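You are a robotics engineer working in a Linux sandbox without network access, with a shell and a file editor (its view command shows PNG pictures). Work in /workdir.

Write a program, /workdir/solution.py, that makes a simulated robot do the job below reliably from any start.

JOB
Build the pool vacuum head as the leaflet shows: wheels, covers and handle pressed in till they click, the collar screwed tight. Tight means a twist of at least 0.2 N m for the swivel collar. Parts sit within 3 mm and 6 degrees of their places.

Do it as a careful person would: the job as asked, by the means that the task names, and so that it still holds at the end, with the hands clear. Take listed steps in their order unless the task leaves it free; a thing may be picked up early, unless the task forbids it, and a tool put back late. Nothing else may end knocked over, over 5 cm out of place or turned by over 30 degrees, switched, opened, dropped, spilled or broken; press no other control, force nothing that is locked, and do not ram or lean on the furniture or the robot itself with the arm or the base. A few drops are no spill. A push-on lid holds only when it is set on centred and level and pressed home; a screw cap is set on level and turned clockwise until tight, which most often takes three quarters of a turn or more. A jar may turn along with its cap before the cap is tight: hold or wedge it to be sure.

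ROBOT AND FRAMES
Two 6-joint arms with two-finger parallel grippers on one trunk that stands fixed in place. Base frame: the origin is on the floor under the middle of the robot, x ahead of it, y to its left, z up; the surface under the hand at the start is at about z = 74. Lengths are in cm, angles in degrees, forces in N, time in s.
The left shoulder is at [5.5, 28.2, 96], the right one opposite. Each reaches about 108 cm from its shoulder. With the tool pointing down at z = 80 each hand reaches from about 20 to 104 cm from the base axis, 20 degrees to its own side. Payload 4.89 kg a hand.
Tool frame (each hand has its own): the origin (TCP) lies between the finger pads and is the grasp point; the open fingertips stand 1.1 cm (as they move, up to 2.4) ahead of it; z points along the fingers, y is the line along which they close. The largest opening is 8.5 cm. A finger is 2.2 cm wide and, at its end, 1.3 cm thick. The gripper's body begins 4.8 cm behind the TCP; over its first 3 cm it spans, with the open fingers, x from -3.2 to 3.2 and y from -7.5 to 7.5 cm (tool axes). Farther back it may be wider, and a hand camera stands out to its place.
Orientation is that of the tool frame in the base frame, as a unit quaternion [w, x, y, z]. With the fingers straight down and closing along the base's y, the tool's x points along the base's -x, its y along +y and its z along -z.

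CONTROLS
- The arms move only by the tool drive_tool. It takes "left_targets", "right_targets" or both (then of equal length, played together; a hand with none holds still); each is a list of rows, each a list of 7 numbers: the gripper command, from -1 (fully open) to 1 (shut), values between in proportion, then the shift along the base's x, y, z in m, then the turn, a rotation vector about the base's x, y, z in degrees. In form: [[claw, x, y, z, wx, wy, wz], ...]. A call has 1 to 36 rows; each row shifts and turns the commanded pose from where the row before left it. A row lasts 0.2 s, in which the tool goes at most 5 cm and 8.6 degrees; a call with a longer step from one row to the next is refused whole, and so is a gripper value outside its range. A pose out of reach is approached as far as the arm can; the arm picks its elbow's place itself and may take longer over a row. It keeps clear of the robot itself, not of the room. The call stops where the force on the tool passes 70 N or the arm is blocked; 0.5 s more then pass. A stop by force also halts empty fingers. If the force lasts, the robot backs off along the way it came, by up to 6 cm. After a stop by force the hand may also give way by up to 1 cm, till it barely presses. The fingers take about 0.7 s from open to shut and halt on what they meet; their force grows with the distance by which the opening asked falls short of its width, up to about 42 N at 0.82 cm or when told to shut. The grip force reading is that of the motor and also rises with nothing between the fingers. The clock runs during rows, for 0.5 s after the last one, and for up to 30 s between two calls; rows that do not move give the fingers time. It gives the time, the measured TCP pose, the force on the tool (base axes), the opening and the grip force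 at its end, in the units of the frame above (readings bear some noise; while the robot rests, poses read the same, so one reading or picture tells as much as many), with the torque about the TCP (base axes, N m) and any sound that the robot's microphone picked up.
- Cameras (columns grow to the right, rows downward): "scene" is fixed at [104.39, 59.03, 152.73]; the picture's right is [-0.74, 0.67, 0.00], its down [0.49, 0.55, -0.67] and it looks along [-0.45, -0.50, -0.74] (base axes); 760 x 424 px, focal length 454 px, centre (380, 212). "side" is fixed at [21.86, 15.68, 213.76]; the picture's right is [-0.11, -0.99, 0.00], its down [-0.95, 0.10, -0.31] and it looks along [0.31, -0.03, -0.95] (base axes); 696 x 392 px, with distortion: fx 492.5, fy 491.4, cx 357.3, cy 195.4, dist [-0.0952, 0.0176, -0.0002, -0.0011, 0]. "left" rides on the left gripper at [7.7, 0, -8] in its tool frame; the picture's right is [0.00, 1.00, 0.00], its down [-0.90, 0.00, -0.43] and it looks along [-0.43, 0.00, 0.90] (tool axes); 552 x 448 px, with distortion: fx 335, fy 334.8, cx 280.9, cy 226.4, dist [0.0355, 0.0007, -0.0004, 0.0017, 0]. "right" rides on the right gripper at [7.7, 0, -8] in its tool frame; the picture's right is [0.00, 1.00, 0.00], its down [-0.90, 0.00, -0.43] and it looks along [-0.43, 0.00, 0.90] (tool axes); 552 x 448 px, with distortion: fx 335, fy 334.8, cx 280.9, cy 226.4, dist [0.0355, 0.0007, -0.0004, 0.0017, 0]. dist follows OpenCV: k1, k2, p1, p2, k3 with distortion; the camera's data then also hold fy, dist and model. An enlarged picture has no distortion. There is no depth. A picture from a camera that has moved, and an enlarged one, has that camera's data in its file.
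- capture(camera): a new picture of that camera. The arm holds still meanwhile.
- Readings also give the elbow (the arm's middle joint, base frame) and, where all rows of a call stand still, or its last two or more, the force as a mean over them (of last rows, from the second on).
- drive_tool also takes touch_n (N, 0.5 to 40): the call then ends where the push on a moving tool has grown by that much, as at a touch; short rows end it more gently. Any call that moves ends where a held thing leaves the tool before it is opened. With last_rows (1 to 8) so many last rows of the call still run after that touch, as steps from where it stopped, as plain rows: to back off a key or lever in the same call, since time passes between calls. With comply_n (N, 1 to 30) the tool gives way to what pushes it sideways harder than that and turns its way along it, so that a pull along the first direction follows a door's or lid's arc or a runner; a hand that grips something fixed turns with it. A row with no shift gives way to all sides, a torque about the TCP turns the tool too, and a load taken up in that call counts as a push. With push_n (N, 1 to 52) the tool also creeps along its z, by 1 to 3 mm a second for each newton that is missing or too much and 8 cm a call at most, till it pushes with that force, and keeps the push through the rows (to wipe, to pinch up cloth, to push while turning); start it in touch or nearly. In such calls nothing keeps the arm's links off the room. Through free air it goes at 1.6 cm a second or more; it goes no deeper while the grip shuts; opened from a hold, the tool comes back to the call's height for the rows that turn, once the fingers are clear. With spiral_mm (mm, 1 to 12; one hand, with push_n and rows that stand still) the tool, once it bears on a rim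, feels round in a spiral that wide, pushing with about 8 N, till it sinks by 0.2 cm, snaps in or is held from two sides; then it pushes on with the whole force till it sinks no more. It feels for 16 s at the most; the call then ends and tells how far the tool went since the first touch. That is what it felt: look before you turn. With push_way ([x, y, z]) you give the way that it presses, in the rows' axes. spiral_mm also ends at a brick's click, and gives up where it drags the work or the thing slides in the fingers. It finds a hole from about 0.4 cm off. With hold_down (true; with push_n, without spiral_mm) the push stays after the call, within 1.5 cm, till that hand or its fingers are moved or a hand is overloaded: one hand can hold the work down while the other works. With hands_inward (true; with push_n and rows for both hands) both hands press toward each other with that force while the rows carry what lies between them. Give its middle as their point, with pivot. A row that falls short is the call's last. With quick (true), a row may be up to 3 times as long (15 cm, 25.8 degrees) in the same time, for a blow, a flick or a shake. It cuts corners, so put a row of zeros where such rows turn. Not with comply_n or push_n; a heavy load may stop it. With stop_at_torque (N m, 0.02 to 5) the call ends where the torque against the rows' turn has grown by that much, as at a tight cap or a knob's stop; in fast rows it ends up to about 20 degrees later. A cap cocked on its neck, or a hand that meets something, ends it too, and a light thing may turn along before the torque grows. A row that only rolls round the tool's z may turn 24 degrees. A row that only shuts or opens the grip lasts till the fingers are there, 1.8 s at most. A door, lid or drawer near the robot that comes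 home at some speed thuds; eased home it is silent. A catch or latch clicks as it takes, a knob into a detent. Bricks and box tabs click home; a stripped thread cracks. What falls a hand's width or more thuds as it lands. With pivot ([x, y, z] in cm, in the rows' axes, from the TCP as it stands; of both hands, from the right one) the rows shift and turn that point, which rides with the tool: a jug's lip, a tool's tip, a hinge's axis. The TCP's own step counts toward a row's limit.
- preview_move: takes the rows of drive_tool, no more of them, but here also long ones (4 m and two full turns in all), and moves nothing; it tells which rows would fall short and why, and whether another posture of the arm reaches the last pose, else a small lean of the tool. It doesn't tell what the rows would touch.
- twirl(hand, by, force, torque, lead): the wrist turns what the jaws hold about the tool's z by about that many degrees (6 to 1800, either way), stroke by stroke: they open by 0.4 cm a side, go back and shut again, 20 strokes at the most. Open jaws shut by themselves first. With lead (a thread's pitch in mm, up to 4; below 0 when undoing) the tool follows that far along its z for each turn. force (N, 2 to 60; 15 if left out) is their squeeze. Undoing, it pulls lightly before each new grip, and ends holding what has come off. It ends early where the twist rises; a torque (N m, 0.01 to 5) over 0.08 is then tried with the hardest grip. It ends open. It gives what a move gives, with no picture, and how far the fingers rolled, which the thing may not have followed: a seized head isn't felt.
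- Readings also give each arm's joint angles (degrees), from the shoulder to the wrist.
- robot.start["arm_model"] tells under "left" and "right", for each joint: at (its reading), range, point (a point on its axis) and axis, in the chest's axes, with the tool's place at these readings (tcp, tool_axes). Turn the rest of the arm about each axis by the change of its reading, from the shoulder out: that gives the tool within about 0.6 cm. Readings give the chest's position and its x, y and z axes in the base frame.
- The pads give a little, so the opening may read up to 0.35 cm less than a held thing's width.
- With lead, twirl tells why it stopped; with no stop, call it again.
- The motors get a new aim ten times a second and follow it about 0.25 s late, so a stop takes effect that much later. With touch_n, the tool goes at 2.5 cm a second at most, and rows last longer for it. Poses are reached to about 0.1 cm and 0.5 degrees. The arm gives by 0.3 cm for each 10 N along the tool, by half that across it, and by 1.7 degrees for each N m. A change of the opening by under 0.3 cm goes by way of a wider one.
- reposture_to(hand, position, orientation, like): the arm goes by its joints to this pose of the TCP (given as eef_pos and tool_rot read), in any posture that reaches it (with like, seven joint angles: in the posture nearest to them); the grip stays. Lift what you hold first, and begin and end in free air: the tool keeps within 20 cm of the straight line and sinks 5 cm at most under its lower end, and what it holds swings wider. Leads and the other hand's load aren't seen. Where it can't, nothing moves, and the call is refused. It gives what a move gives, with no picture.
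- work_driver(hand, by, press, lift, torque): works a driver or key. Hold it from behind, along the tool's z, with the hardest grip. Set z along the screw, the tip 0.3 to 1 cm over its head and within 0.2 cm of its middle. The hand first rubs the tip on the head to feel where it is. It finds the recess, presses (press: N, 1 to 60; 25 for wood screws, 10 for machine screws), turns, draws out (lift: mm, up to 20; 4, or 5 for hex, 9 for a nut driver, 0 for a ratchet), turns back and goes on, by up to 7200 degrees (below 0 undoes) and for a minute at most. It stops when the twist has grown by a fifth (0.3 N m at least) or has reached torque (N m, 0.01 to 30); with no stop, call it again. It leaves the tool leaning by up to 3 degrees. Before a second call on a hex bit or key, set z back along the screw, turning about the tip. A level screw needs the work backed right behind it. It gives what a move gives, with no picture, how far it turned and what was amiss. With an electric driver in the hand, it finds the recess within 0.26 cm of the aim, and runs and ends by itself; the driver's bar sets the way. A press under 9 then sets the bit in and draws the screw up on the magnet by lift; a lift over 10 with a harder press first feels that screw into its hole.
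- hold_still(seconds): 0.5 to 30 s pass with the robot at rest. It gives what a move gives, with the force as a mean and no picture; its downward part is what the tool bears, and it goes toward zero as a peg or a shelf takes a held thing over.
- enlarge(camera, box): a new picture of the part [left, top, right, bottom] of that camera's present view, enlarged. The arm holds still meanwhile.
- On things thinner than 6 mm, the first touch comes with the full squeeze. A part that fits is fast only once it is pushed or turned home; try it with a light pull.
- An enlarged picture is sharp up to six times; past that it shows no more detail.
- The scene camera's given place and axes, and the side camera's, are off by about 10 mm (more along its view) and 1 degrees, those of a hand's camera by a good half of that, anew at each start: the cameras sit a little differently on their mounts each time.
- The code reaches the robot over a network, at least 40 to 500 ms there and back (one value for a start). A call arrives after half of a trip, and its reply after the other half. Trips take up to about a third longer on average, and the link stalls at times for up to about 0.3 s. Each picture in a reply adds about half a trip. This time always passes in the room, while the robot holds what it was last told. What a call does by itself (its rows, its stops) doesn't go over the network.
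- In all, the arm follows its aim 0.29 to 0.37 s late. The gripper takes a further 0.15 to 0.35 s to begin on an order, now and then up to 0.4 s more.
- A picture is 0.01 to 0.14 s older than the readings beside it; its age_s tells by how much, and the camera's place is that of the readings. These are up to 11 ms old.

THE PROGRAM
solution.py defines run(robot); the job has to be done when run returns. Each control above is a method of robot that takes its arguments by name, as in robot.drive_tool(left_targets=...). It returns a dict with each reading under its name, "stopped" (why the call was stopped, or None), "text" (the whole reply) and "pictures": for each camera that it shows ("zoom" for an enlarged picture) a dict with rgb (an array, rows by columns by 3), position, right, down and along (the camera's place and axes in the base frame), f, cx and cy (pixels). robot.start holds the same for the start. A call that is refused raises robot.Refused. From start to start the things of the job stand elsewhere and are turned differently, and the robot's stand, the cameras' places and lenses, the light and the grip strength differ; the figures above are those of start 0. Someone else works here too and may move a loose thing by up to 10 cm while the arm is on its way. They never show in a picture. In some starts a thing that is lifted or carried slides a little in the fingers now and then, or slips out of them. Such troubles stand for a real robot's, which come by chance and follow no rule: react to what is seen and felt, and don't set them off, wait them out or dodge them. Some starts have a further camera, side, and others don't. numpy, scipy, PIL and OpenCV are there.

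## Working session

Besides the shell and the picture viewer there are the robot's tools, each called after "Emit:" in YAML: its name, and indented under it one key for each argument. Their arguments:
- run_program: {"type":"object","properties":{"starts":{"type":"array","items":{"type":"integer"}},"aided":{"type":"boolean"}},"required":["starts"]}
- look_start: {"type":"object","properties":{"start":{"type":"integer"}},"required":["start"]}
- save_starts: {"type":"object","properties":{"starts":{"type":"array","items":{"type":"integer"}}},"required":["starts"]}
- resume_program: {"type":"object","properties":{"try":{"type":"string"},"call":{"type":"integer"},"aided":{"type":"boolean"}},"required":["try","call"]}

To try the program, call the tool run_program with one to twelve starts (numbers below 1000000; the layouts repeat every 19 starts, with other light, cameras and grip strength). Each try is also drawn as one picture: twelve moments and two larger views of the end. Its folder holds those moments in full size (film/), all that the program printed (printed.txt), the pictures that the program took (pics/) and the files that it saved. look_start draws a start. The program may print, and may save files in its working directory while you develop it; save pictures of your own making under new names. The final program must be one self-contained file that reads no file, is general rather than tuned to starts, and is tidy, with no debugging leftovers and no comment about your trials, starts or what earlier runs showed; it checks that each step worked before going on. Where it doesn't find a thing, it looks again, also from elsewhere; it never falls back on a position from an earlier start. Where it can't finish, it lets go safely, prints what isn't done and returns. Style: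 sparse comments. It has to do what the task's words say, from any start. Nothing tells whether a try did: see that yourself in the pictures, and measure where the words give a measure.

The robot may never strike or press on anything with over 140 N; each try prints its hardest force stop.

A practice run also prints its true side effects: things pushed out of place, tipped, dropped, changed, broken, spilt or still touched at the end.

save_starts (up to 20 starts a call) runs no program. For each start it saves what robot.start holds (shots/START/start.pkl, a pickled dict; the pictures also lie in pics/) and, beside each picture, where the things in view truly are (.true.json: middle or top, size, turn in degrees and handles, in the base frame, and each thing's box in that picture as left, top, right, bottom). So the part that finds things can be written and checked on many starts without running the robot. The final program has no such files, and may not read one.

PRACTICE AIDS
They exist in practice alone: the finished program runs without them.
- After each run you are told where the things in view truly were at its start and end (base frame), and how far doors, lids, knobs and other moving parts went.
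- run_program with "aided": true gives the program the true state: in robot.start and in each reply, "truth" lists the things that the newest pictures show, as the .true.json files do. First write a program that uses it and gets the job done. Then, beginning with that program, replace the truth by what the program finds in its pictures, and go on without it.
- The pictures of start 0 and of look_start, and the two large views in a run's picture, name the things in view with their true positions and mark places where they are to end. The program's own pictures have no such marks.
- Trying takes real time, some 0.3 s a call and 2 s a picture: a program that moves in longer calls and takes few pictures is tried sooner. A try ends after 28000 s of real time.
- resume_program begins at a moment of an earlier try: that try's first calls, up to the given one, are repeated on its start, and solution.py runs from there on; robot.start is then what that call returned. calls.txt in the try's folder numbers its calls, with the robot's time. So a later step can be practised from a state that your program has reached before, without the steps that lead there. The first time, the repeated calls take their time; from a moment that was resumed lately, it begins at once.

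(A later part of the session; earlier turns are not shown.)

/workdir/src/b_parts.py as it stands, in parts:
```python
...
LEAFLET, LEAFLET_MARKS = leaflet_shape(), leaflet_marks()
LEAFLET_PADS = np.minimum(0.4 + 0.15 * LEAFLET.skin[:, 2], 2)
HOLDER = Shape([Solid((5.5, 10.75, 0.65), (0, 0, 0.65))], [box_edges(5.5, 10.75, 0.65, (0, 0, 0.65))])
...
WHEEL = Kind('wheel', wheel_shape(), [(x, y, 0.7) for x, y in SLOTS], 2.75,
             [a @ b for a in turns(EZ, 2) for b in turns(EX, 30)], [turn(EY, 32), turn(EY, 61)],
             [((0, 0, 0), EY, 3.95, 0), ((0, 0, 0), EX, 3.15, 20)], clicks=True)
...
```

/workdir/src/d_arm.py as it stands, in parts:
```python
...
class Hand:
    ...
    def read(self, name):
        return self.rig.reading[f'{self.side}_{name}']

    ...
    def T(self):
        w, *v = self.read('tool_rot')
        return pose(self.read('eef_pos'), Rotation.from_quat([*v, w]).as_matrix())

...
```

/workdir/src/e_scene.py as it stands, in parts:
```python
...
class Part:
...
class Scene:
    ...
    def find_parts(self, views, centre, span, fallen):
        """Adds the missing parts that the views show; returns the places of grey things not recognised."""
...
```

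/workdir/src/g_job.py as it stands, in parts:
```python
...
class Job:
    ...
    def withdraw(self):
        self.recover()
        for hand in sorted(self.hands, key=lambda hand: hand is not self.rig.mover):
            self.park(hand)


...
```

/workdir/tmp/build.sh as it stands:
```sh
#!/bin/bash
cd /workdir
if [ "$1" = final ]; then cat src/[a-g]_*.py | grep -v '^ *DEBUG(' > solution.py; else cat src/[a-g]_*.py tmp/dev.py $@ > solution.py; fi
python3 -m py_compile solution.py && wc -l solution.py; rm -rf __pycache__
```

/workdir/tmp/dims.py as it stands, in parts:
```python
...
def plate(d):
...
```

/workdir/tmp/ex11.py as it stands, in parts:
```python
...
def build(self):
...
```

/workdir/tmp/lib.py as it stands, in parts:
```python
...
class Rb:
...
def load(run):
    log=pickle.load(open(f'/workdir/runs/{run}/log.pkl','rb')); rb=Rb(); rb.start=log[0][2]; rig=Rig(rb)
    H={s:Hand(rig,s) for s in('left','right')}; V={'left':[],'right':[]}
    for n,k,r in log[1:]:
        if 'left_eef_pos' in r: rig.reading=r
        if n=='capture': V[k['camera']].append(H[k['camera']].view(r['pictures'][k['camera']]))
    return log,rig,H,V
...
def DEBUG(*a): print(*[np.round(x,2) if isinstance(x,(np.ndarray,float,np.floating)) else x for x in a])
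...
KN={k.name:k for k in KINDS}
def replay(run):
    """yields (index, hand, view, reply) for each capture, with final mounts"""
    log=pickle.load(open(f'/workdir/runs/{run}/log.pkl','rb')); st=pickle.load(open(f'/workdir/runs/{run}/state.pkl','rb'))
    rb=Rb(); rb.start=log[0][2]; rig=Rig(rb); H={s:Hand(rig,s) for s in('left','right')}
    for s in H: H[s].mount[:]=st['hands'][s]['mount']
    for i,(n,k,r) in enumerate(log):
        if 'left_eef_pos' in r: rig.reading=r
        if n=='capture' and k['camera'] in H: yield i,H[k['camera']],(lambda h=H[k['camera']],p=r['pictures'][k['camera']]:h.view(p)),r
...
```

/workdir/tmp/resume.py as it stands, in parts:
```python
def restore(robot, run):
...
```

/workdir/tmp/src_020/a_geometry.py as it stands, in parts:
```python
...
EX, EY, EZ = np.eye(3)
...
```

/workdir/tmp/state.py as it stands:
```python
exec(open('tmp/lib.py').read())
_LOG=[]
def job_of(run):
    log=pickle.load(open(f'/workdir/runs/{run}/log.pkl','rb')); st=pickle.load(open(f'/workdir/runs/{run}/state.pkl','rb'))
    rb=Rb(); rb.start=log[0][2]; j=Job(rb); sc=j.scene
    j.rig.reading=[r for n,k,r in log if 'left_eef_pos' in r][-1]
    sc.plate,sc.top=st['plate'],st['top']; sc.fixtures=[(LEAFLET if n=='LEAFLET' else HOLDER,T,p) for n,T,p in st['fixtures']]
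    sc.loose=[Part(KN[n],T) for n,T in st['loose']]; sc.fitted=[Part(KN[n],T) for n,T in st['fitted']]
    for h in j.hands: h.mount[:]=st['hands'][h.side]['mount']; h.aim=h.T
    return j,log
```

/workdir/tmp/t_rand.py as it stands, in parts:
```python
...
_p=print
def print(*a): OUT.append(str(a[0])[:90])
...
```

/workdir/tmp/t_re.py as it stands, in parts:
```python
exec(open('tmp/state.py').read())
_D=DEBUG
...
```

```bash
cd /workdir; grep -h '^DROP' runs/028_*/debug.txt | awk '$6>14' | cut -c1-220; echo; for f in runs/028_*/debug.txt; do grep -B4 'not where it was' $f | grep -v '^calib' | cut -c1-150 | tail -12; done | head -60
```

```text
DROP E h 3.5 far 27.97 gap 0.02 at [82.48  5.36 79.48] [('vacuum wheel', [54.8, 9.4, 75.5]), ('vacuum wheel', [81.5, 7.3, 75.5])]
DROP E h 3.5 far 29.09 gap 0.01 at [69.04  8.02 79.48] [('vacuum wheel', [69.1, 9.9, 77.4]), ('vacuum wheel', [74.5, 36.6, 75.5]), ('leaflet', [111.3, -0.7, 87.3])]
DROP E h 3.5 far 23.65 gap 0.0 at [78.25  8.01 79.47] [('vacuum wheel', [72.7, 31.0, 77.3]), ('leaflet', [111.3, -0.7, 87.3])]
DROP C h 8.5 far 24.17 gap 0.0 at [71.32  1.09 84.55] [('vacuum wheel', [80.9, -21.1, 75.5]), ('vacuum wheel', [71.4, 2.6, 76.9]), ('leaflet', [111.3, -0.7, 87.3])]
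DROP D h 2.89 far 40.61 gap 0.0 at [75.61 25.17 78.9 ] [('vacuum wheel', [75.0, 24.2, 76.8]), ('vacuum wheel', [100.4, -7.0, 75.5]), ('vacuum wheel', [95.3, -8.6, 75.5]), ('leaflet', [114.0, 0.3, 87.3])]
DROP A h 6.0 far 89.19 gap 0.0 at [84.52 23.54 81.98] [('vacuum wheel', [173.7, 22.8, 2.0]), ('leaflet', [109.0, -15.9, 87.3])]
DROP A h 6.0 far 22.39 gap 0.0 at [71.01 -4.89 81.98] [('vacuum wheel', [91.6, 3.9, 75.5]), ('leaflet', [109.0, -15.9, 87.3])]
DROP A h 6.0 far 119.85 gap 0.0 at [65.71 -4.6  81.99] [('vacuum wheel', [72.7, -2.9, 75.5]), ('vacuum wheel', [70.8, -7.7, 76.0]), ('vacuum wheel', [145.2, 85.1, 2.0]), ('leaflet', [103.5, -3.5, 87.3])]
DROP C h 3.5 far 47.55 gap 0.0 at [70.34 11.39 79.48] [('vacuum wheel', [80.8, -35.0, 75.5]), ('leaflet', [103.5, -3.5, 87.3])]
DROP C h 3.5 far 16.69 gap 0.02 at [64.18  2.56 79.51] [('vacuum wheel', [79.7, 8.7, 75.5])]
DROP D h 2.0 far 29.92 gap 0.0 at [41.5  20.21 77.61] [('vacuum wheel', [11.7, 22.9, 1.5])]
DROP A h 6.0 far 35.44 gap 0.0 at [70.6   8.42 82.01] [('vacuum wheel', [89.9, -21.3, 76.0])]
DROP B h 2.0 far 14.77 gap 0.02 at [78.54  6.85 78.01] [('vacuum wheel', [68.1, -3.6, 76.0])]
DROP D h 3.5 far 28.12 gap 0.0 at [63.21 -4.66 79.51] [('vacuum wheel', [90.0, 3.9, 76.0])]

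DROP C h 3.95 far 9.86 gap 0.0 at [83.1  -2.87 79.92] [('vacuum wheel', [79.5, 6.3, 75.5])]
seed [79.5   6.53] 3 [(0.47, 'wheel'), (0.42, 'wheel'), (0.24, 'wheel'), (0.2, 'wheel')]
relay wheel left [92.06 16.89 75.47] 0.24 call 200
gone wheel [92.06 16.89 75.47]
!! it is not where it was
--
  gap 4.02 [-0.07  0.08  0.04]
  held [0.43 0.63 0.42 0.57] [-0.06  0.08 -0.07 -2.72  0.01  2.29] [-0.15  0.06 -0.17  0.72 -0.   -0.6 ]
relay wheel left [72.71 29.14 76.17] 0.24 call 221
  refine [0.24 0.23] [-0.15  0.14] 0.0
!! it is not where it was
--
seed [75.19 24.17] 3 [(0.61, 'wheel'), (0.47, 'wheel'), (0.46, 'wheel'), (0.43, 'wheel')]
relay wheel left [96.11 -5.7  75.51] 0.24 call 258
gone wheel [90.83 -7.73 75.51]
gone wheel [96.11 -5.7  75.51]
!! it is not where it was
--
  refine [0.7  0.63] [ 0.04 -0.  ] -0.0
  gap 4.01 [-0.06 -0.08  0.14]
  held [0.71 0.69 0.63 0.57] [-0.05 -0.06  0.03 -0.42 -0.   -0.73] [-0.05 -0.05  0.03 -0.54 -0.   -0.91]
  refine [0.02 0.2 ] [ 1.31 -0.34] 20.0
!! it is not where it was
--
gone wheel [58.5  28.9  75.49]
  held [0.68 0.65 0.62 0.62] [-0.01 -0.09 -0.02 -0.3   0.    0.17] [-0.01 -0.09 -0.02 -0.29  0.    0.17]
seed [75.04 43.49] 2 [(0.52, 'wheel'), (0.43, 'wheel'), (0.32, 'wheel'), (0.31, 'wheel')]
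  refine [0.04 0.16] [1.37 1.01] -10.0
!! it is not where it was
--
  gap 3.93 [-0.06 -0.02 -0.01]
DROP D h 2.0 far 1.34 gap 0.0 at [87.6  26.94 77.99] [('vacuum wheel', [87.5, 25.6, 76.0])]
seed [87.46 25.53] 3 [(0.53, 'wheel'), (0.52, 'wheel'), (0.23, 'wheel'), (0.21, 'wheel')]
  refine [0.18 0.22] [ 1.26 -0.73] -5.77
!! it is not where it was
--
  gap 3.93 [ 0.05 -0.03 -0.06]
DROP E h 3.5 far 2.14 gap 0.0 at [63.71 24.88 79.5 ] [('vacuum wheel', [63.2, 22.8, 77.3]), ('leaflet', [93.8, -6.5, 87.3])]
seed [63.34 22.71] 3 [(0.51, 'wheel'), (0.51, 'wheel'), (0.35, 'wheel'), (0.28, 'wheel')]
gone wheel [65.08  1.55 75.51]
!! it is not where it was
--
DROP C h 5.0 far 13.18 gap 0.0 at [53.18  1.   81.01] [('vacuum wheel', [62.9, 9.9, 75.5])]
seed [62.12 10.05] 3 [(0.42, 'wheel'), (0.4, 'wheel'), (0.38, 'wheel'), (0.34, 'wheel')]
relay wheel left [62.69 10.44 75.5 ] 0.24 call 431
gone wheel [62.69 10.44 75.5 ]
!! it is not where it was
DROP E h 3.5 far 5.42 gap 0.0 at [61.51 10.51 79.49] [('vacuum wheel', [66.9, 9.9, 75.5])]
seed [66.17  9.69] 3 [(0.53, 'wheel'), (0.45, 'wheel'), (0.24, 'wheel'), (0.23, 'wheel')]
relay wheel left [73.56 16.47 75.5 ] 0.24 call 288
  refine [0.08 0.14] [-0.52  1.21] 30.0
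!! it is not where it was
--
gone wheel [48.02 31.72 75.99]
seed [67.16 39.89] 3 [(0.66, 'wheel'), (0.59, 'wheel'), (0.26, 'wheel'), (0.26, 'wheel')]
seed [52.53 23.  ] 2 [(0.35, 'wheel'), (0.26, 'wheel'), (0.25, 'wheel'), (0.23, 'wheel')]
gone wheel [53.24 22.65 77.39]
!! it is not where it was
```

```bash
cd /workdir; cat > tmp/ex10.py <<'EOF'

def _run(robot):
    job = restore(robot, '025_start2028'); job.rig.mover = None
    for h in job.hands: h.opening = h.gap
    job.scene.fixtures[0] = (LEAFLET, job.scene.fixtures[0][1], LEAFLET_PADS)
    job.survey = lambda: None
    steps = job.steps_left
    job.steps_left = lambda: [s for s in steps() if 'wheel' in s[0]]
    job.build(); job.withdraw()
EOF
tmp/build.sh tmp/resume.py tmp/ex10.py; sed -n 102,107p runs/025_start2028/calls.txt
```

```text
1872 solution.py
102 200.0 s drive_tool
103 201.2 s drive_tool
104 203.5 s drive_tool
105 203.6 s capture
106 206.8 s drive_tool
107 206.9 s capture
```

Emit:
resume_program:
  try: "025_start2028"
  call: 105

```text
start 2028: the program ran to its end; ended at 256 s after 31 calls; force stops 0; side effects: none; picture: runs/029_start2028/film.png
truly, at the start (base frame, cm): vacuum plate middle [72.7, -12.9, 75.8], turned -93.0 degrees; steel weight middle [67.1, -35.4, 74.9], turned 127.0 degrees; steel weight middle [87.5, -49.6, 74.9], turned -109.0 degrees; steel weight middle [85.5, -40.4, 74.9], turned -15.0 degrees; steel weight middle [60.8, -13.7, 74.9], turned -92.0 degrees; hose swivel middle [63.1, 10.1, 76.0], turned -164.0 degrees; vacuum wheel middle [93.1, 16.7, 76.0], turned -159.0 degrees; vacuum wheel middle [85.6, 2.1, 76.0], turned 0.0 degrees; vacuum wheel middle [91.1, -16.4, 76.0], turned 58.0 degrees; vacuum wheel middle [90.9,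 27.7, 76.0], turned -109.0 degrees; weight cover middle [79.5, -53.6, 75.1], turned 152.0 degrees; weight cover middle [66.7, -47.3, 75.1], turned 37.0 degrees; swivel collar middle [89.3, -28.7, 74.9], turned 92.0 degrees; pole handle middle [92.0, 5.9, 79.9], turned -13.0 degrees; parts holder middle [78.8, 16.0, 74.6], turned -90.0 degrees
truly, at the end (base frame, cm): vacuum plate middle [72.7, -12.8, 75.8], turned -93.0 degrees; steel weight middle [67.1, -35.4, 74.9], turned 127.0 degrees; steel weight middle [87.5, -49.6, 74.9], turned -109.0 degrees; steel weight middle [85.5, -40.4, 74.9], turned -15.0 degrees; steel weight middle [60.8, -13.7, 74.9], turned -92.0 degrees; hose swivel middle [63.1, 10.1, 76.0], turned -164.0 degrees; vacuum wheel middle [69.3, 1.3, 76.1], turned -93.0 degrees; vacuum wheel middle [77.3, 0.9, 76.1], turned 87.0 degrees; vacuum wheel middle [68.0, -26.6, 76.1], turned 87.0 degrees; vacuum wheel middle [76.0, -27.0, 76.1], turned -93.0 degrees; weight cover middle [79.5, -53.6, 75.1], turned 152.0 degrees; weight cover middle [66.7, -47.3, 75.1], turned 37.0 degrees; swivel collar middle [89.3, -28.7, 74.9], turned 92.0 degrees; pole handle middle [92.0, 5.9, 79.9], turned -13.0 degrees
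calls 32 cpu 3 wall 62 t 256.0
```

```bash
cd /workdir; cat runs/029_start2028/debug.txt | cut -c1-160
```

```text
seed [85.26  2.72] 4 [(0.53, 'wheel'), (0.53, 'wheel'), (0.32, 'wheel'), (0.32, 'wheel')]
wheel right [85.5   2.63 75.99] cost 11.14 lean 12.0 t 225.5 call 18
  refine [0.53 0.53] [0.04 0.1 ] 0.76
  gap 3.92 [-0.08 -0.01 -0.08]
  plate 0.63 [-0.08  0.09  0.02] 0.04
  held [0.65 0.59 0.65 0.65] [-0.13  0.04 -0.    0.    0.   -0.11] [-0.01  0.04 -0.14  0.    0.81 -0.07]
  lowered 0.02 [0.   0.05 0.02] [0.1, -1.1, 0.0] snap
  plate 0.61 [-0.03  0.06  0.02] 0.08
```

```bash
cd /workdir; cat > tmp/e.py <<'EOF'
exec(open('tmp/state.py').read())
run='025_start2028'; j,log=job_of(run); sc=j.scene; L=sc.loose[:]
V={i:mk() for i,h,mk,r in replay(run) if i<135}
for ids in ((57,59,61),(63,65,67),(124,126,128),(107,109,111,113,116,118,120,122)):
    sc.loose=L[:]; t=time.time(); big=len(ids)>3
    d=sc.find_parts([V[i] for i in ids],sc.plate[:3,3]+8*EX if big else np.array([90,2,75.]),60 if big else 18,True)
    print(ids,[p.T[:3,3].round(1) for p in sc.loose[len(L):]],len(d),'%.1fs'%(time.time()-t))
    if len(sc.loose)>len(L): W=sc.loose[-1]
pickle.dump(W.T,open('tmp/W.pkl','wb'))
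for run in ('025_start2022','025_start2027'):
    j,log=job_of(run); sc=j.scene; L=sc.loose[:]; lo=170 if '22' in run else 90
    V=[mk() for i,h,mk,r in replay(run) if lo<i<lo+120]
    for k in range(0,len(V)-8,9):
        sc.loose=L[:]; sc.find_parts(V[k:k+9],sc.plate[:3,3]+8*EX,60,True); print(run,k,[(p.kind.name,p.T[:3,3].round(1)) for p in sc.loose[len(L):]])
EOF
python3 tmp/e.py | cut -c1-170; cat > tmp/e2.py <<'EOF'
import sys
sys.argv=['x']; exec(open('tmp/t_rand.py').read())
st=pickle.load(open('runs/025_start2028/state.pkl','rb')); log=pickle.load(open('runs/025_start2028/log.pkl','rb'))
rb=Rb(); rb.start=log[0][2]; j=Job(rb); sc=j.scene
sc.plate,sc.top=st['plate'],st['top']; sc.fixtures=[(LEAFLET,T,LEAFLET_PADS) if n=='LEAFLET' else (HOLDER,T,p) for n,T,p in st['fixtures']]
sc.loose=[Part(KN[n],T) for n,T in st['loose']]+[Part(WHEEL,pickle.load(open('tmp/W.pkl','rb')))]; sc.fitted=[Part(KN[n],T) for n,T in st['fitted']]
OUT=[]; DEBUG=lambda *a:_p(*[np.round(x,1) if isinstance(x,(np.ndarray,float)) else x for x in a]) if a[0] in('wheel','relay') else 0
j.build(); _p(OUT)
EOF
python3 tmp/e2.py
```

```text
seed [93.06 16.75] 1 [(0.51, 'wheel'), (0.5, 'wheel'), (0.33, 'wheel'), (0.32, 'wheel')]
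(57, 59, 61) [array([93.2, 16.7, 76. ])] 0 0.2s
seed [93.22 16.78] 2 [(0.49, 'wheel'), (0.49, 'wheel'), (0.33, 'wheel'), (0.32, 'wheel')]
(63, 65, 67) [array([93.2, 16.8, 76. ])] 0 0.5s
seed [96.39  5.39] 3 [(0.58, 'wheel'), (0.52, 'wheel'), (0.38, 'wheel'), (0.34, 'wheel')]
(124, 126, 128) [array([98.1,  5.7, 75.5])] 0 0.8s
seed [96.42  6.08] 3 [(0.53, 'wheel'), (0.52, 'wheel'), (0.51, 'wheel'), (0.43, 'wheel')]
(107, 109, 111, 113, 116, 118, 120, 122) [array([97.9,  5.8, 76. ])] 0 0.8s
seed [63.43  5.11] 3 [(0.11, 'wheel'), (0.11, 'wheel'), (0.1, 'wheel'), (0.09, 'wheel')]
025_start2022 0 []
seed [63.45  5.11] 4 [(0.13, 'wheel'), (0.11, 'wheel'), (0.11, 'wheel'), (0.11, 'wheel')]
025_start2022 9 []
seed [98.7   4.05] 3 [(0.38, 'wheel'), (0.35, 'wheel'), (0.34, 'wheel'), (0.33, 'wheel')]
025_start2022 18 [('wheel', array([99.5,  3.5, 76.1]))]
seed [63.44  5.14] 4 [(0.12, 'wheel'), (0.12, 'wheel'), (0.12, 'wheel'), (0.11, 'wheel')]
seed [98.35  7.44] 3 [(0.35, 'wheel'), (0.34, 'wheel'), (0.31, 'wheel'), (0.31, 'wheel')]
025_start2022 27 []
seed [63.43  5.72] 4 [(0.12, 'wheel'), (0.12, 'wheel'), (0.12, 'wheel'), (0.11, 'wheel')]
seed [99.04  3.3 ] 3 [(0.33, 'wheel'), (0.31, 'wheel'), (0.3, 'wheel'), (0.28, 'wheel')]
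025_start2022 36 []
seed [63.43  5.72] 4 [(0.18, 'wheel'), (0.17, 'wheel'), (0.16, 'wheel'), (0.15, 'wheel')]
025_start2022 45 []
seed [53.6   2.85] 3 [(0.14, 'wheel'), (0.14, 'handle'), (0.13, 'handle'), (0.13, 'handle')]
025_start2027 0 []
seed [ 77.85 -39.78] 1 [(0.33, 'wheel'), (0.31, 'handle'), (0.3, 'wheel'), (0.29, 'wheel')]
seed [ 80.61 -27.37] 1 [(0.33, 'handle'), (0.33, 'wheel'), (0.3, 'wheel'), (0.3, 'handle')]
seed [53.6   1.45] 4 [(0.16, 'handle'), (0.14, 'handle'), (0.14, 'handle'), (0.14, 'handle')]
seed [ 84.   -15.55] 2 [(0.36, 'wheel'), (0.32, 'wheel'), (0.3, 'wheel'), (0.27, 'wheel')]
seed [76.8  -7.35] 3 [(0.13, 'handle'), (0.12, 'handle'), (0.08, 'handle'), (0.06, 'handle')]
025_start2027 9 [('wheel', array([ 85.8, -17.9,  76.6]))]
seed [53.6   1.05] 4 [(0.13, 'handle'), (0.12, 'handle'), (0.11, 'handle'), (0.1, 'handle')]
025_start2027 18 []
seed [53.6   1.85] 4 [(0.16, 'handle'), (0.14, 'handle'), (0.13, 'handle'), (0.13, 'handle')]
seed [ 61.19 -49.94] 1 [(0.36, 'wheel'), (0.34, 'wheel'), (0.33, 'wheel'), (0.3, 'wheel')]
seed [ 81.33 -27.27] 2 [(0.24, 'handle'), (0.2, 'handle'), (0.19, 'handle'), (0.18, 'handle')]
025_start2027 27 [('wheel', array([ 61.5, -50.8,  77.4]))]
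seed [53.6   1.45] 4 [(0.15, 'handle'), (0.14, 'handle'), (0.14, 'handle'), (0.12, 'handle')]
025_start2027 36 []
seed [53.6   1.45] 4 [(0.15, 'handle'), (0.14, 'handle'), (0.14, 'handle'), (0.13, 'handle')]
025_start2027 45 []Traceback (most recent call last):
  File "/workdir/tmp/e2.py", line 8, in <module>
    j.build(); _p(OUT)
    ~~~~~~~^^
  File "/workdir/src/g_job.py", line 516, in build
    raise Trouble(f'{name} failed too often')
x.Trouble: fitting the wheel failed too often
```

```bash
cd /workdir && ls && ls src tmp | head -150 && wc -l src/* && cat tmp/build.sh
```

```text
base.py
pics
runs
shots
solution.py
src
start0
tmp
src:
a_geometry.py
b_parts.py
c_vision.py
d_arm.py
e_scene.py
f_plan.py
g_job.py

tmp:
1.png
2.png
3.png
4.png
5.png
W.pkl
a.png
b.png
ba.py
build.sh
c.png
cal_007_start18.pkl
cal_007_start2.pkl
cal_007_start5.pkl
cal_007_start6.pkl
calls.py
close_up.txt
dev.py
dev_020.py
dims.py
dims2.py
drops.py
e.py
e1.py
e2.py
e3.py
e4.py
e5.py
ex1.py
ex10.py
ex11.py
ex2.py
ex3.py
ex4.py
ex5.py
ex6.py
ex7.py
ex8.py
ex9.py
final_v1.py
i1.py
i2.py
i3.py
i4.py
i5.py
i6.py
i7.py
lib.py
m_scene_0.png
m_scene_18.png
m_scene_9.png
mk.py
mont.py
o1.txt
o2.txt
o_15.txt
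o_2.txt
o_6.txt
o_9.txt
pics.py
plate.pkl
plate2.pkl
pool.pkl
rect.py
resume.py
sh1011.py
sheet.png
show.py
slipcases.pkl
slips.py
slips2.py
src_020
src_bak1
src_bak2
src_v1
st.py
state.py
stats.py
sub.py
t1.py
t2.py
t3.py
t4.py
t_18.py
t_c10.py
t_c9.py
t_cal.py
t_cal2.py
t_col.py
t_det.py
t_dry.py
t_edge.py
t_edge0.py
t_hd.py
t_held.py
t_ik.py
t_lf.py
t_lie.py
t_noise.py
t_ov.py
t_pl.py
t_plan.py
t_rand.py
t_re.py
t_shr.py
t_tw.py
top.py
v.png
  216 src/a_geometry.py
  143 src/b_parts.py
  246 src/c_vision.py
  204 src/d_arm.py
  232 src/e_scene.py
  225 src/f_plan.py
  537 src/g_job.py
 1803 total
#!/bin/bash
cd /workdir
if [ "$1" = final ]; then cat src/[a-g]_*.py | grep -v '^ *DEBUG(' > solution.py; else cat src/[a-g]_*.py tmp/dev.py $@ > solution.py; fi
python3 -m py_compile solution.py && wc -l solution.py; rm -rf __pycache__
```

```bash
cd /workdir && cat src/a_geometry.py src/b_parts.py
```

```text
"""Builds the pool vacuum head: wheels, weights, covers, swivel, collar, handle.

Lengths are in cm and angles in degrees; poses are 4 x 4 matrices in the base frame.
"""
import copy
import functools
import itertools
from collections import Counter, namedtuple

import cv2
import numpy as np
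from scipy.spatial import cKDTree
from scipy.spatial.transform import Rotation

EX, EY, EZ = np.eye(3)


# ---------------------------------------------------------------- geometry

def turn(axis, angle):
    return cv2.Rodrigues(np.radians(angle) * np.asarray(axis, float))[0]


def turn_vector(R):
    return np.degrees(Rotation.from_matrix(R).as_rotvec())


def angle_between(a, b):
    return np.degrees(np.arccos(np.clip(unit(a) @ unit(b), -1, 1)))


def unit(v):
    return v / np.sqrt(np.einsum('...i,...i', v, v) + 1e-24)[..., None]


def pose(at=(0, 0, 0), R=None):
    T = np.eye(4)
    T[:3, 3] = at
    if R is not None:
        T[:3, :3] = R
    return T


def inverse(T):
    return pose(-T[:3, :3].T @ T[:3, 3], T[:3, :3].T)


def apply(T, points):
    return (points.reshape(-1, 3) @ T[:3, :3].T.copy() + T[:3, 3]).reshape(points.shape)


def shifted(T, by):
    return pose(T[:3, 3] + by, T[:3, :3])


def turned(T, R, about=None):
    about = T[:3, 3] if about is None else about
    return pose(about + R @ (T[:3, 3] - about), R @ T[:3, :3])


def twisted(T, twist):
    return pose(T[:3, 3] + twist[:3], cv2.Rodrigues(twist[3:])[0] @ T[:3, :3])


def aligning(a, b):
    """The least turn that takes direction a to direction b."""
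    axis = np.cross(a, b)
    if np.linalg.norm(axis) < 1e-9:
        axis = np.cross(a, EX if abs(a[0]) < 0.9 else EY)
    return turn(unit(axis), angle_between(a, b))


def yaw_of(T):
    return np.degrees(np.arctan2(T[1, 0], T[0, 0]))


def apart(A, B):
    return np.linalg.norm(A[:3, 3] - B[:3, 3])


def lattice(spans, step):
    axes = [step * np.arange(-round(span / step), round(span / step) + 1) for span in spans]
    return np.stack(np.meshgrid(*axes, indexing='ij'), -1).reshape(-1, 3)


class Solid:
    """A box, or a cylinder about its own z, with optional holes."""

    def __init__(self, half, at=(0, 0, 0), R=None, holes=()):
        self.round = len(half) == 2
        self.half = np.array([half[0], *half] if self.round else half, float)
        self.T = pose(at, R)
        self.back = inverse(self.T)
        self.holes = holes

    def span(self, starts, end):
        a = self.back[:3, :3] @ starts.T + self.back[:3, 3:]
        d = apply(self.back, end)[:, None] - a + 1e-9
        half = self.half[:, None]
        t0, t1 = (-half - a) / d, (half - a) / d
        low, high = np.minimum(t0, t1).max(0), np.maximum(t0, t1).min(0)
        if self.round:
            dd = d[0] ** 2 + d[1] ** 2
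            mid = -(a[0] * d[0] + a[1] * d[1]) / dd
            reach = np.sqrt(np.maximum(mid ** 2 - (a[0] ** 2 + a[1] ** 2 - half[0] ** 2) / dd, 0))
            low, high = np.maximum(low, mid - reach), np.minimum(high, mid + reach)
        return np.maximum(low, 0), np.minimum(high, 1)

    def crossing(self, starts, end):
        """The share of each line from starts to end that runs through the solid."""
        low, high = self.span(starts, end)
        share = np.maximum(high - low, 0)
        for hole in self.holes:
            a, b = hole.span(starts, end)
            share -= np.maximum(np.minimum(high, b) - np.maximum(low, a), 0)
        return share

    def distance(self, points):
        q = np.abs(self.back[:3, :3] @ points.T + self.back[:3, 3:])
        q = np.array([np.hypot(q[0], q[1]), q[2]]) - self.half[1:, None] if self.round else q - self.half[:, None]
        d = np.sqrt((np.maximum(q, 0) ** 2).sum(0)) + np.minimum(q.max(0), 0)
        for hole in self.holes:
            d = np.maximum(d, -hole.distance(points))
        return d

    def skin(self, step):
        """Points on the outer surface."""
        x, y, z = (np.linspace(-h, h, int(2 * h / step) + 2) for h in self.half)
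        points = np.stack(np.meshgrid(x, y, z), -1).reshape(-1, 3)
        points = points[(np.abs(points) > self.half - 1e-6).any(1)]
        if self.round:
            flat = points[:, :2]
            flat *= np.abs(flat).max(1, keepdims=True) / (np.linalg.norm(flat, axis=1, keepdims=True) + 1e-9)
        return apply(self.T, points)


def line(a, b, step=0.2):
    a, b = np.array(a, float), np.array(b, float)
    n = max(int(np.linalg.norm(b - a) / step), 1)
    t = (np.arange(n)[:, None] + 0.5) / n
    return np.concatenate([a + t * (b - a), 0 * t + unit(b - a)], 1)


def ring(radius, at, R=np.eye(3), step=0.2):
    t = np.linspace(0, 2 * np.pi, int(2 * np.pi * radius / step), endpoint=False)
    c, s, o = np.cos(t), np.sin(t), 0 * t
    return np.hstack([radius * np.stack([c, s, o], 1) @ R.T + at, np.stack([-s, c, o], 1) @ R.T])


def rectangle(hx, hy, at, corner=0.1, step=0.2):
    sides = [line((corner - hx, s * hy, 0), (hx - corner, s * hy, 0), step) for s in (-1, 1)]
    sides += [line((s * hx, corner - hy, 0), (s * hx, hy - corner, 0), step) for s in (-1, 1)]
    return np.vstack(sides) + [*at, 0, 0, 0]


def box_edges(hx, hy, hz, at=(0, 0, 0)):
    posts = [line((x, y, 0.1 - hz), (x, y, hz - 0.1)) for x in (-hx, hx) for y in (-hy, hy)]
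    return np.vstack(posts + [rectangle(hx, hy, (0, 0, z)) for z in (-hz, hz)]) + [*at, 0, 0, 0]


def hidden(points, eye, things):
    """Which of the points lie behind one of the things, given as (shape, pose)."""
    flags = np.zeros(len(points), bool)
    for shape, T in things:
        flags |= shape.hides(apply(inverse(T), points), apply(inverse(T), eye))
    return flags


class Shape:
    """Solids, with the edges that show on them (rows of point and direction) and, if it is round, its axis."""

    def __init__(self, solids, edges=(), barrels=(), axis=np.zeros(3), step=0.8):
        self.solids, self.axis, self.riders = solids, axis, ()
        self.edges = np.vstack([np.zeros((0, 6)), *edges])
        self.barrels = barrels
        self.skins = [solid.skin(step) for solid in solids]
        self.skin = np.vstack(self.skins)
        self.radius = np.linalg.norm(self.skin, axis=1).max()
        self.bounds = self.skin.min(0), self.skin.max(0)

    def carrying(self, riders):
        """The same shape with others, given as (shape, pose in its frame), that hide some of its edges."""
        loaded = copy.copy(self)
        loaded.riders = riders
        return loaded

    def hides(self, points, eye):
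        share = np.max([s.crossing(points, eye) for s in self.solids], 0)
        return (share * np.linalg.norm(points - eye, axis=1) > 0.2) | hidden(points, eye, self.riders)

    def distance(self, points):
        return np.min([s.distance(points) for s in self.solids], 0)

    def lowest(self, T):
        return (T[..., 2, :3] @ self.skin.T).min(-1) + T[..., 2, 3]

    def room(self, T, obstacles):
        """The least gap, up to 2, to obstacles given as rows of point and padding."""
        points, pads = apply(inverse(T), obstacles[:, :3]), obstacles[:, 3]
        near = np.maximum(self.bounds[0] - points, points - self.bounds[1]).T.max(0) < pads + 2
        return (self.distance(points[near]) - pads[near]).min(initial=2)

    def outline(self, eye):
        """The edges seen from eye, with the flanks of the round parts."""
        edges = [self.edges]
        for barrel in self.barrels:
            r, _, h = barrel.half
            x, y, _ = apply(barrel.back, eye)
            if np.hypot(x, y) > 1.5 * r:
                for side in (-1, 1):
                    t = np.arctan2(y, x) + side * np.arccos(r / np.hypot(x, y))
                    ends = apply(barrel.T, np.array([[r * np.cos(t), r * np.sin(t), z] for z in (-h, h)]))
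                    edges.append(line(*ends))
        edges = np.vstack(edges)
        along_sight = np.abs((unit(edges[:, :3] - eye) * edges[:, 3:]).sum(1))
        return edges[(along_sight < 0.95) & ~self.hides(edges[:, :3], eye)]


# ---------------------------------------------------------------- the kit

PLATE_HEIGHT = 1.4
SLOTS = [(x, y) for x in (-14, 14) for y in (-4, 4)]
BAYS = (-8.3, 8.3)
BOSS, FORK = (0, 2.6), (0, -5.2)
COLLAR_SET_ON, COLLAR_TIGHT = 1.85, 1.3
ALONG_X, ALONG_Y = turn(EY, 90), turn(EX, 90)


def plate_shape():
    """Origin in the middle of the top face, x along its length, y toward the boss."""
    holes = [Solid((0.873, 2.163, 2), (x, y, 0)) for x, y in SLOTS] + [Solid((1.54, 3), (*BOSS, 0))]
    solids = [Solid((16.48, 7.57, 0.235), (0, 0, -0.235), holes=holes),
              Solid((2.49, 0.85), (*BOSS, 0.85), holes=[holes[-1], Solid((2.11, 1), (*BOSS, 2.15))])]
    edges = [rectangle(16.48, 7.57, (0, 0, z), 1.2, 0.4) for z in (0, -0.47)]
    edges += [rectangle(0.873, 2.163, (x, y, 0)) for x, y in SLOTS]
    edges += [ring(r, (*BOSS, z)) for r, z in ((2.43, 1.7), (2.233, 1.7), (2.11, 1.15), (1.54, 1.15), (2.49, 0))]
    for x, y, z in [(*slot, 1.455) for slot in SLOTS] + [(*FORK, 2.22)]:
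        for side in (x - 1.12, x + 1.12):
            solids += [Solid((0.28, 1.4, 0.35), (side, y, 0.35)), Solid((0.28, 1.0, z / 2), (side, y, z / 2))]
            edges += [rectangle(0.245, 0.162, (side, y + s, z), 0.03, 0.1) for s in (-0.827, 0.827)]
    for x in BAYS:
        solids.append(Solid((2.375, 2.375, 0.23), (x, 0, 0.23), holes=[Solid((2.087, 2.087, 1), (x, 0, 0))]))
        edges += [rectangle(2.375, 2.375, (x, 0, 0)), rectangle(2.087, 2.087, (x, 0, 0), 0.3)]
    return Shape(solids, edges)


def wheel_shape():
    tyre, axle = Solid((2.0, 0.55), R=ALONG_X), Solid((0.3, 1.58), R=ALONG_X)
    rim = Solid((1.846, 0.704), R=ALONG_X, holes=[Solid((1.6, 1), R=ALONG_X)])
    rings = ((2.0, 0.55, 0.2), (1.846, 0.704, 0.2), (1.6, 0.704, 0.2), (0.3, 1.58, 0.1))
    edges = [ring(r, (s * x, 0, 0), ALONG_X, step) for r, x, step in rings for s in (-1, 1)]
    return Shape([tyre, rim, axle], edges, [tyre, axle], EX)


def weight_shape():
    return Shape([Solid((2.0, 0.9, 0.9))], [box_edges(1.98, 0.878, 0.878)])


def cover_shape():
    shell = Solid((2.8, 2.8, 1.15), holes=[Solid((2.45, 2.45, 1.15), (0, 0, -0.35))])
    return Shape([shell], [box_edges(2.775, 2.775, 1.125), rectangle(2.45, 2.45, (0, 0, -1.15))])


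def swivel_shape():
    bore = [Solid((1.546, 3))]
    tube, flange = Solid((1.85, 2.0), holes=bore), Solid((2.05, 0.245), (0, 0, -1.755), holes=bore)
    rings = ((1.76, 2), (1.546, 2), (1.546, -2), (2.05, -2), (2.05, -1.51), (1.85, -1.51))
    return Shape([tube, flange], [ring(r, (0, 0, z)) for r, z in rings], [tube, flange], EZ)


def collar_shape():
    body = Solid((2.87, 0.91), holes=[Solid((1.91, 2)), Solid((2.55, 0.91), (0, 0, -0.35))])
    rings = ((2.87, 0.91), (1.91, 0.91), (1.91, 0.56), (2.87, -0.91), (2.55, -0.91))
    return Shape([body], [ring(r, (0, 0, z)) for r, z in rings], [body], EZ)


def handle_shape():
    shaft, lug = Solid((1.35, 4.1), (0, 0, 1.8)), Solid((0.68, 1.06, 1.8), (0, 0, -4.1))
    pin, buttons = Solid((0.27, 1.56), (0, 0, -4.5), ALONG_X), Solid((0.33, 1.52), (0, 0, 3.98), ALONG_Y)
    edges = [rectangle(0.68, 1.06, (0, 0, -5.9)), ring(1.22, (0, 0, 5.9))]
    for s in (-1, 1):
        edges += [line((s * 0.68, y, -5.8), (s * 0.68, y, -2.9)) for y in (-1.06, 1.06)]
        edges += [ring(0.27, (s * 1.56, 0, -4.5), ALONG_X, 0.1), ring(0.33, (0, s * 1.52, 3.98), ALONG_Y, 0.1)]
    return Shape([shaft, lug, pin, buttons], edges, [shaft, pin, buttons])


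def leaflet_shape():
    """Origin in the middle of the foot of the board, which leans back along x."""
    R = turn(EY, 26)
    edges = [line((0, -21, 0.1), (0, 21, 0.1), 0.6)]
    edges += [line((0, y, 0), end + [0, y, 0], 0.6) for y in (-21, 21) for end in (34 * R[:, 2], 20 * EX)]
    return Shape([Solid((0.15, 21, 17.3), R @ [0.15, 0, 17.3], R), Solid((10, 21, 0.1), (10, 0, 0.1))], edges, step=1.5)


def leaflet_marks():
    board = np.array([(0.5 * z, y, z) for z in (1, 4, 8) for y in np.linspace(-19, 19, 11)])
    around = np.array([(x, y, 0) for x in (-1.2, -2.5) for y in np.linspace(-19, 19, 11)]
                      + [(0.5 * z, y, z) for z in (1, 4, 8) for y in (-24, -22.5, 22.5, 24)])
    return [('white', 0.5, board), ('table', -0.5, board), ('table', 0.5, around), ('grey', -0.5, around)]


def slab_marks(colour, hx, hy, z):
    inside = np.vstack([rectangle(hx - d, hy - d, (0, 0, z), step=1.5) for d in (0.6, 2)])
    around = np.vstack([rectangle(hx + d, hy + d, (0, 0, z), step=1.5) for d in (1, 2)])
    return [(colour, 1, inside[:, :3]), (colour, -1, around[:, :3])]


def turns(axis, count):
    return [turn(axis, 360 * k / count) for k in range(count)]


class Kind:
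    """A sort of part, with its origin in its middle and its axes as it sits on the plate.

    seats: its places on the plate; rise: how far above a seat it first can touch;
    likes: the turns that map it onto itself; rests: how it can lie other than upright;
    grips: (point, closing direction, width, cost).
    """

    def __init__(self, name, shape, seats, rise, likes, rests, grips, clicks=False):
        self.name, self.shape, self.rise, self.grips, self.clicks = name, shape, rise, grips, clicks
        self.seats = [pose(at) for at in seats]
        self.likes = np.array([pose(R=R) for R in likes])
        self.rests = [pose(-shape.lowest(pose(R=R)) * EZ, R) for R in [np.eye(3), *rests]]
        self.headings = [self.turned_about(rest) for rest in self.rests]

    def turned_about(self, rest):
        """The rest turned about the vertical, leaving out turns that look alike."""
        found = []
        for yaw in range(0, 360, 15):
            T = turned(rest, turn(EZ, yaw))
            if not any(np.abs(other @ self.likes - T).max((1, 2)).min() < 0.02 for other in found):
                found.append(T)
        return found


PLATE, PLATE_MARKS = plate_shape(), slab_marks('blue', 16.5, 7.6, 0)
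LEAFLET, LEAFLET_MARKS = leaflet_shape(), leaflet_marks()
LEAFLET_PADS = np.minimum(0.4 + 0.15 * LEAFLET.skin[:, 2], 2)
HOLDER = Shape([Solid((5.5, 10.75, 0.65), (0, 0, 0.65))], [box_edges(5.5, 10.75, 0.65, (0, 0, 0.65))])
HOLDER_MARKS = slab_marks('wood', 5.5, 10.75, 1.3)
TIPPED = [turn(EY, 90), turn(EY, 180)]
WHEEL = Kind('wheel', wheel_shape(), [(x, y, 0.7) for x, y in SLOTS], 2.75,
             [a @ b for a in turns(EZ, 2) for b in turns(EX, 30)], [turn(EY, 32), turn(EY, 61)],
             [((0, 0, 0), EY, 3.95, 0), ((0, 0, 0), EX, 3.15, 20)], clicks=True)
WEIGHT = Kind('weight', weight_shape(), [(x, y, 0.9) for x in BAYS for y in (1.1, -1.1)], 1.8,
              [a @ b for a in turns(EZ, 2) for b in turns(EX, 4)], TIPPED[:1],
              [((0, 0.3, 0), EX, 4.0, 0), ((0, 0, 0), EY, 1.8, 20)])
COVER = Kind('cover', cover_shape(), [(x, 0, 1.15) for x in BAYS], 1.8, turns(EZ, 4), TIPPED,
             [((0, 0, z), EY, 5.6, 30 * abs(z)) for z in (0, 0.6, -0.6)], clicks=True)
SWIVEL = Kind('swivel', swivel_shape(), [(*BOSS, 3.15)], 0.6, turns(EZ, 24), [turn(EY, 87), turn(EY, 180)],
              [((0, 0, 0.3), EY, 3.7, 0)])
COLLAR = Kind('collar', collar_shape(), [(*BOSS, COLLAR_SET_ON)], 4.2, turns(EZ, 24), TIPPED,
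              [((0, 0, z), EY, 5.85, 30 * abs(z)) for z in (0, 0.6, -0.6)])
HANDLE = Kind('handle', handle_shape(), [(*FORK, 5.9)], 2.25, turns(EZ, 2),
              [turn(EY, 90) @ turn(EZ, a) for a in (45, 135, 0, 90)],
              [((0, 0, 2.4), EX, 2.7, 0)] + [((0, 0, 0.6), R @ EX, 2.7, 10) for R in turns(EZ, 24)[:12]],
              clicks=True)
KINDS = (WHEEL, WEIGHT, COVER, SWIVEL, COLLAR, HANDLE)
```

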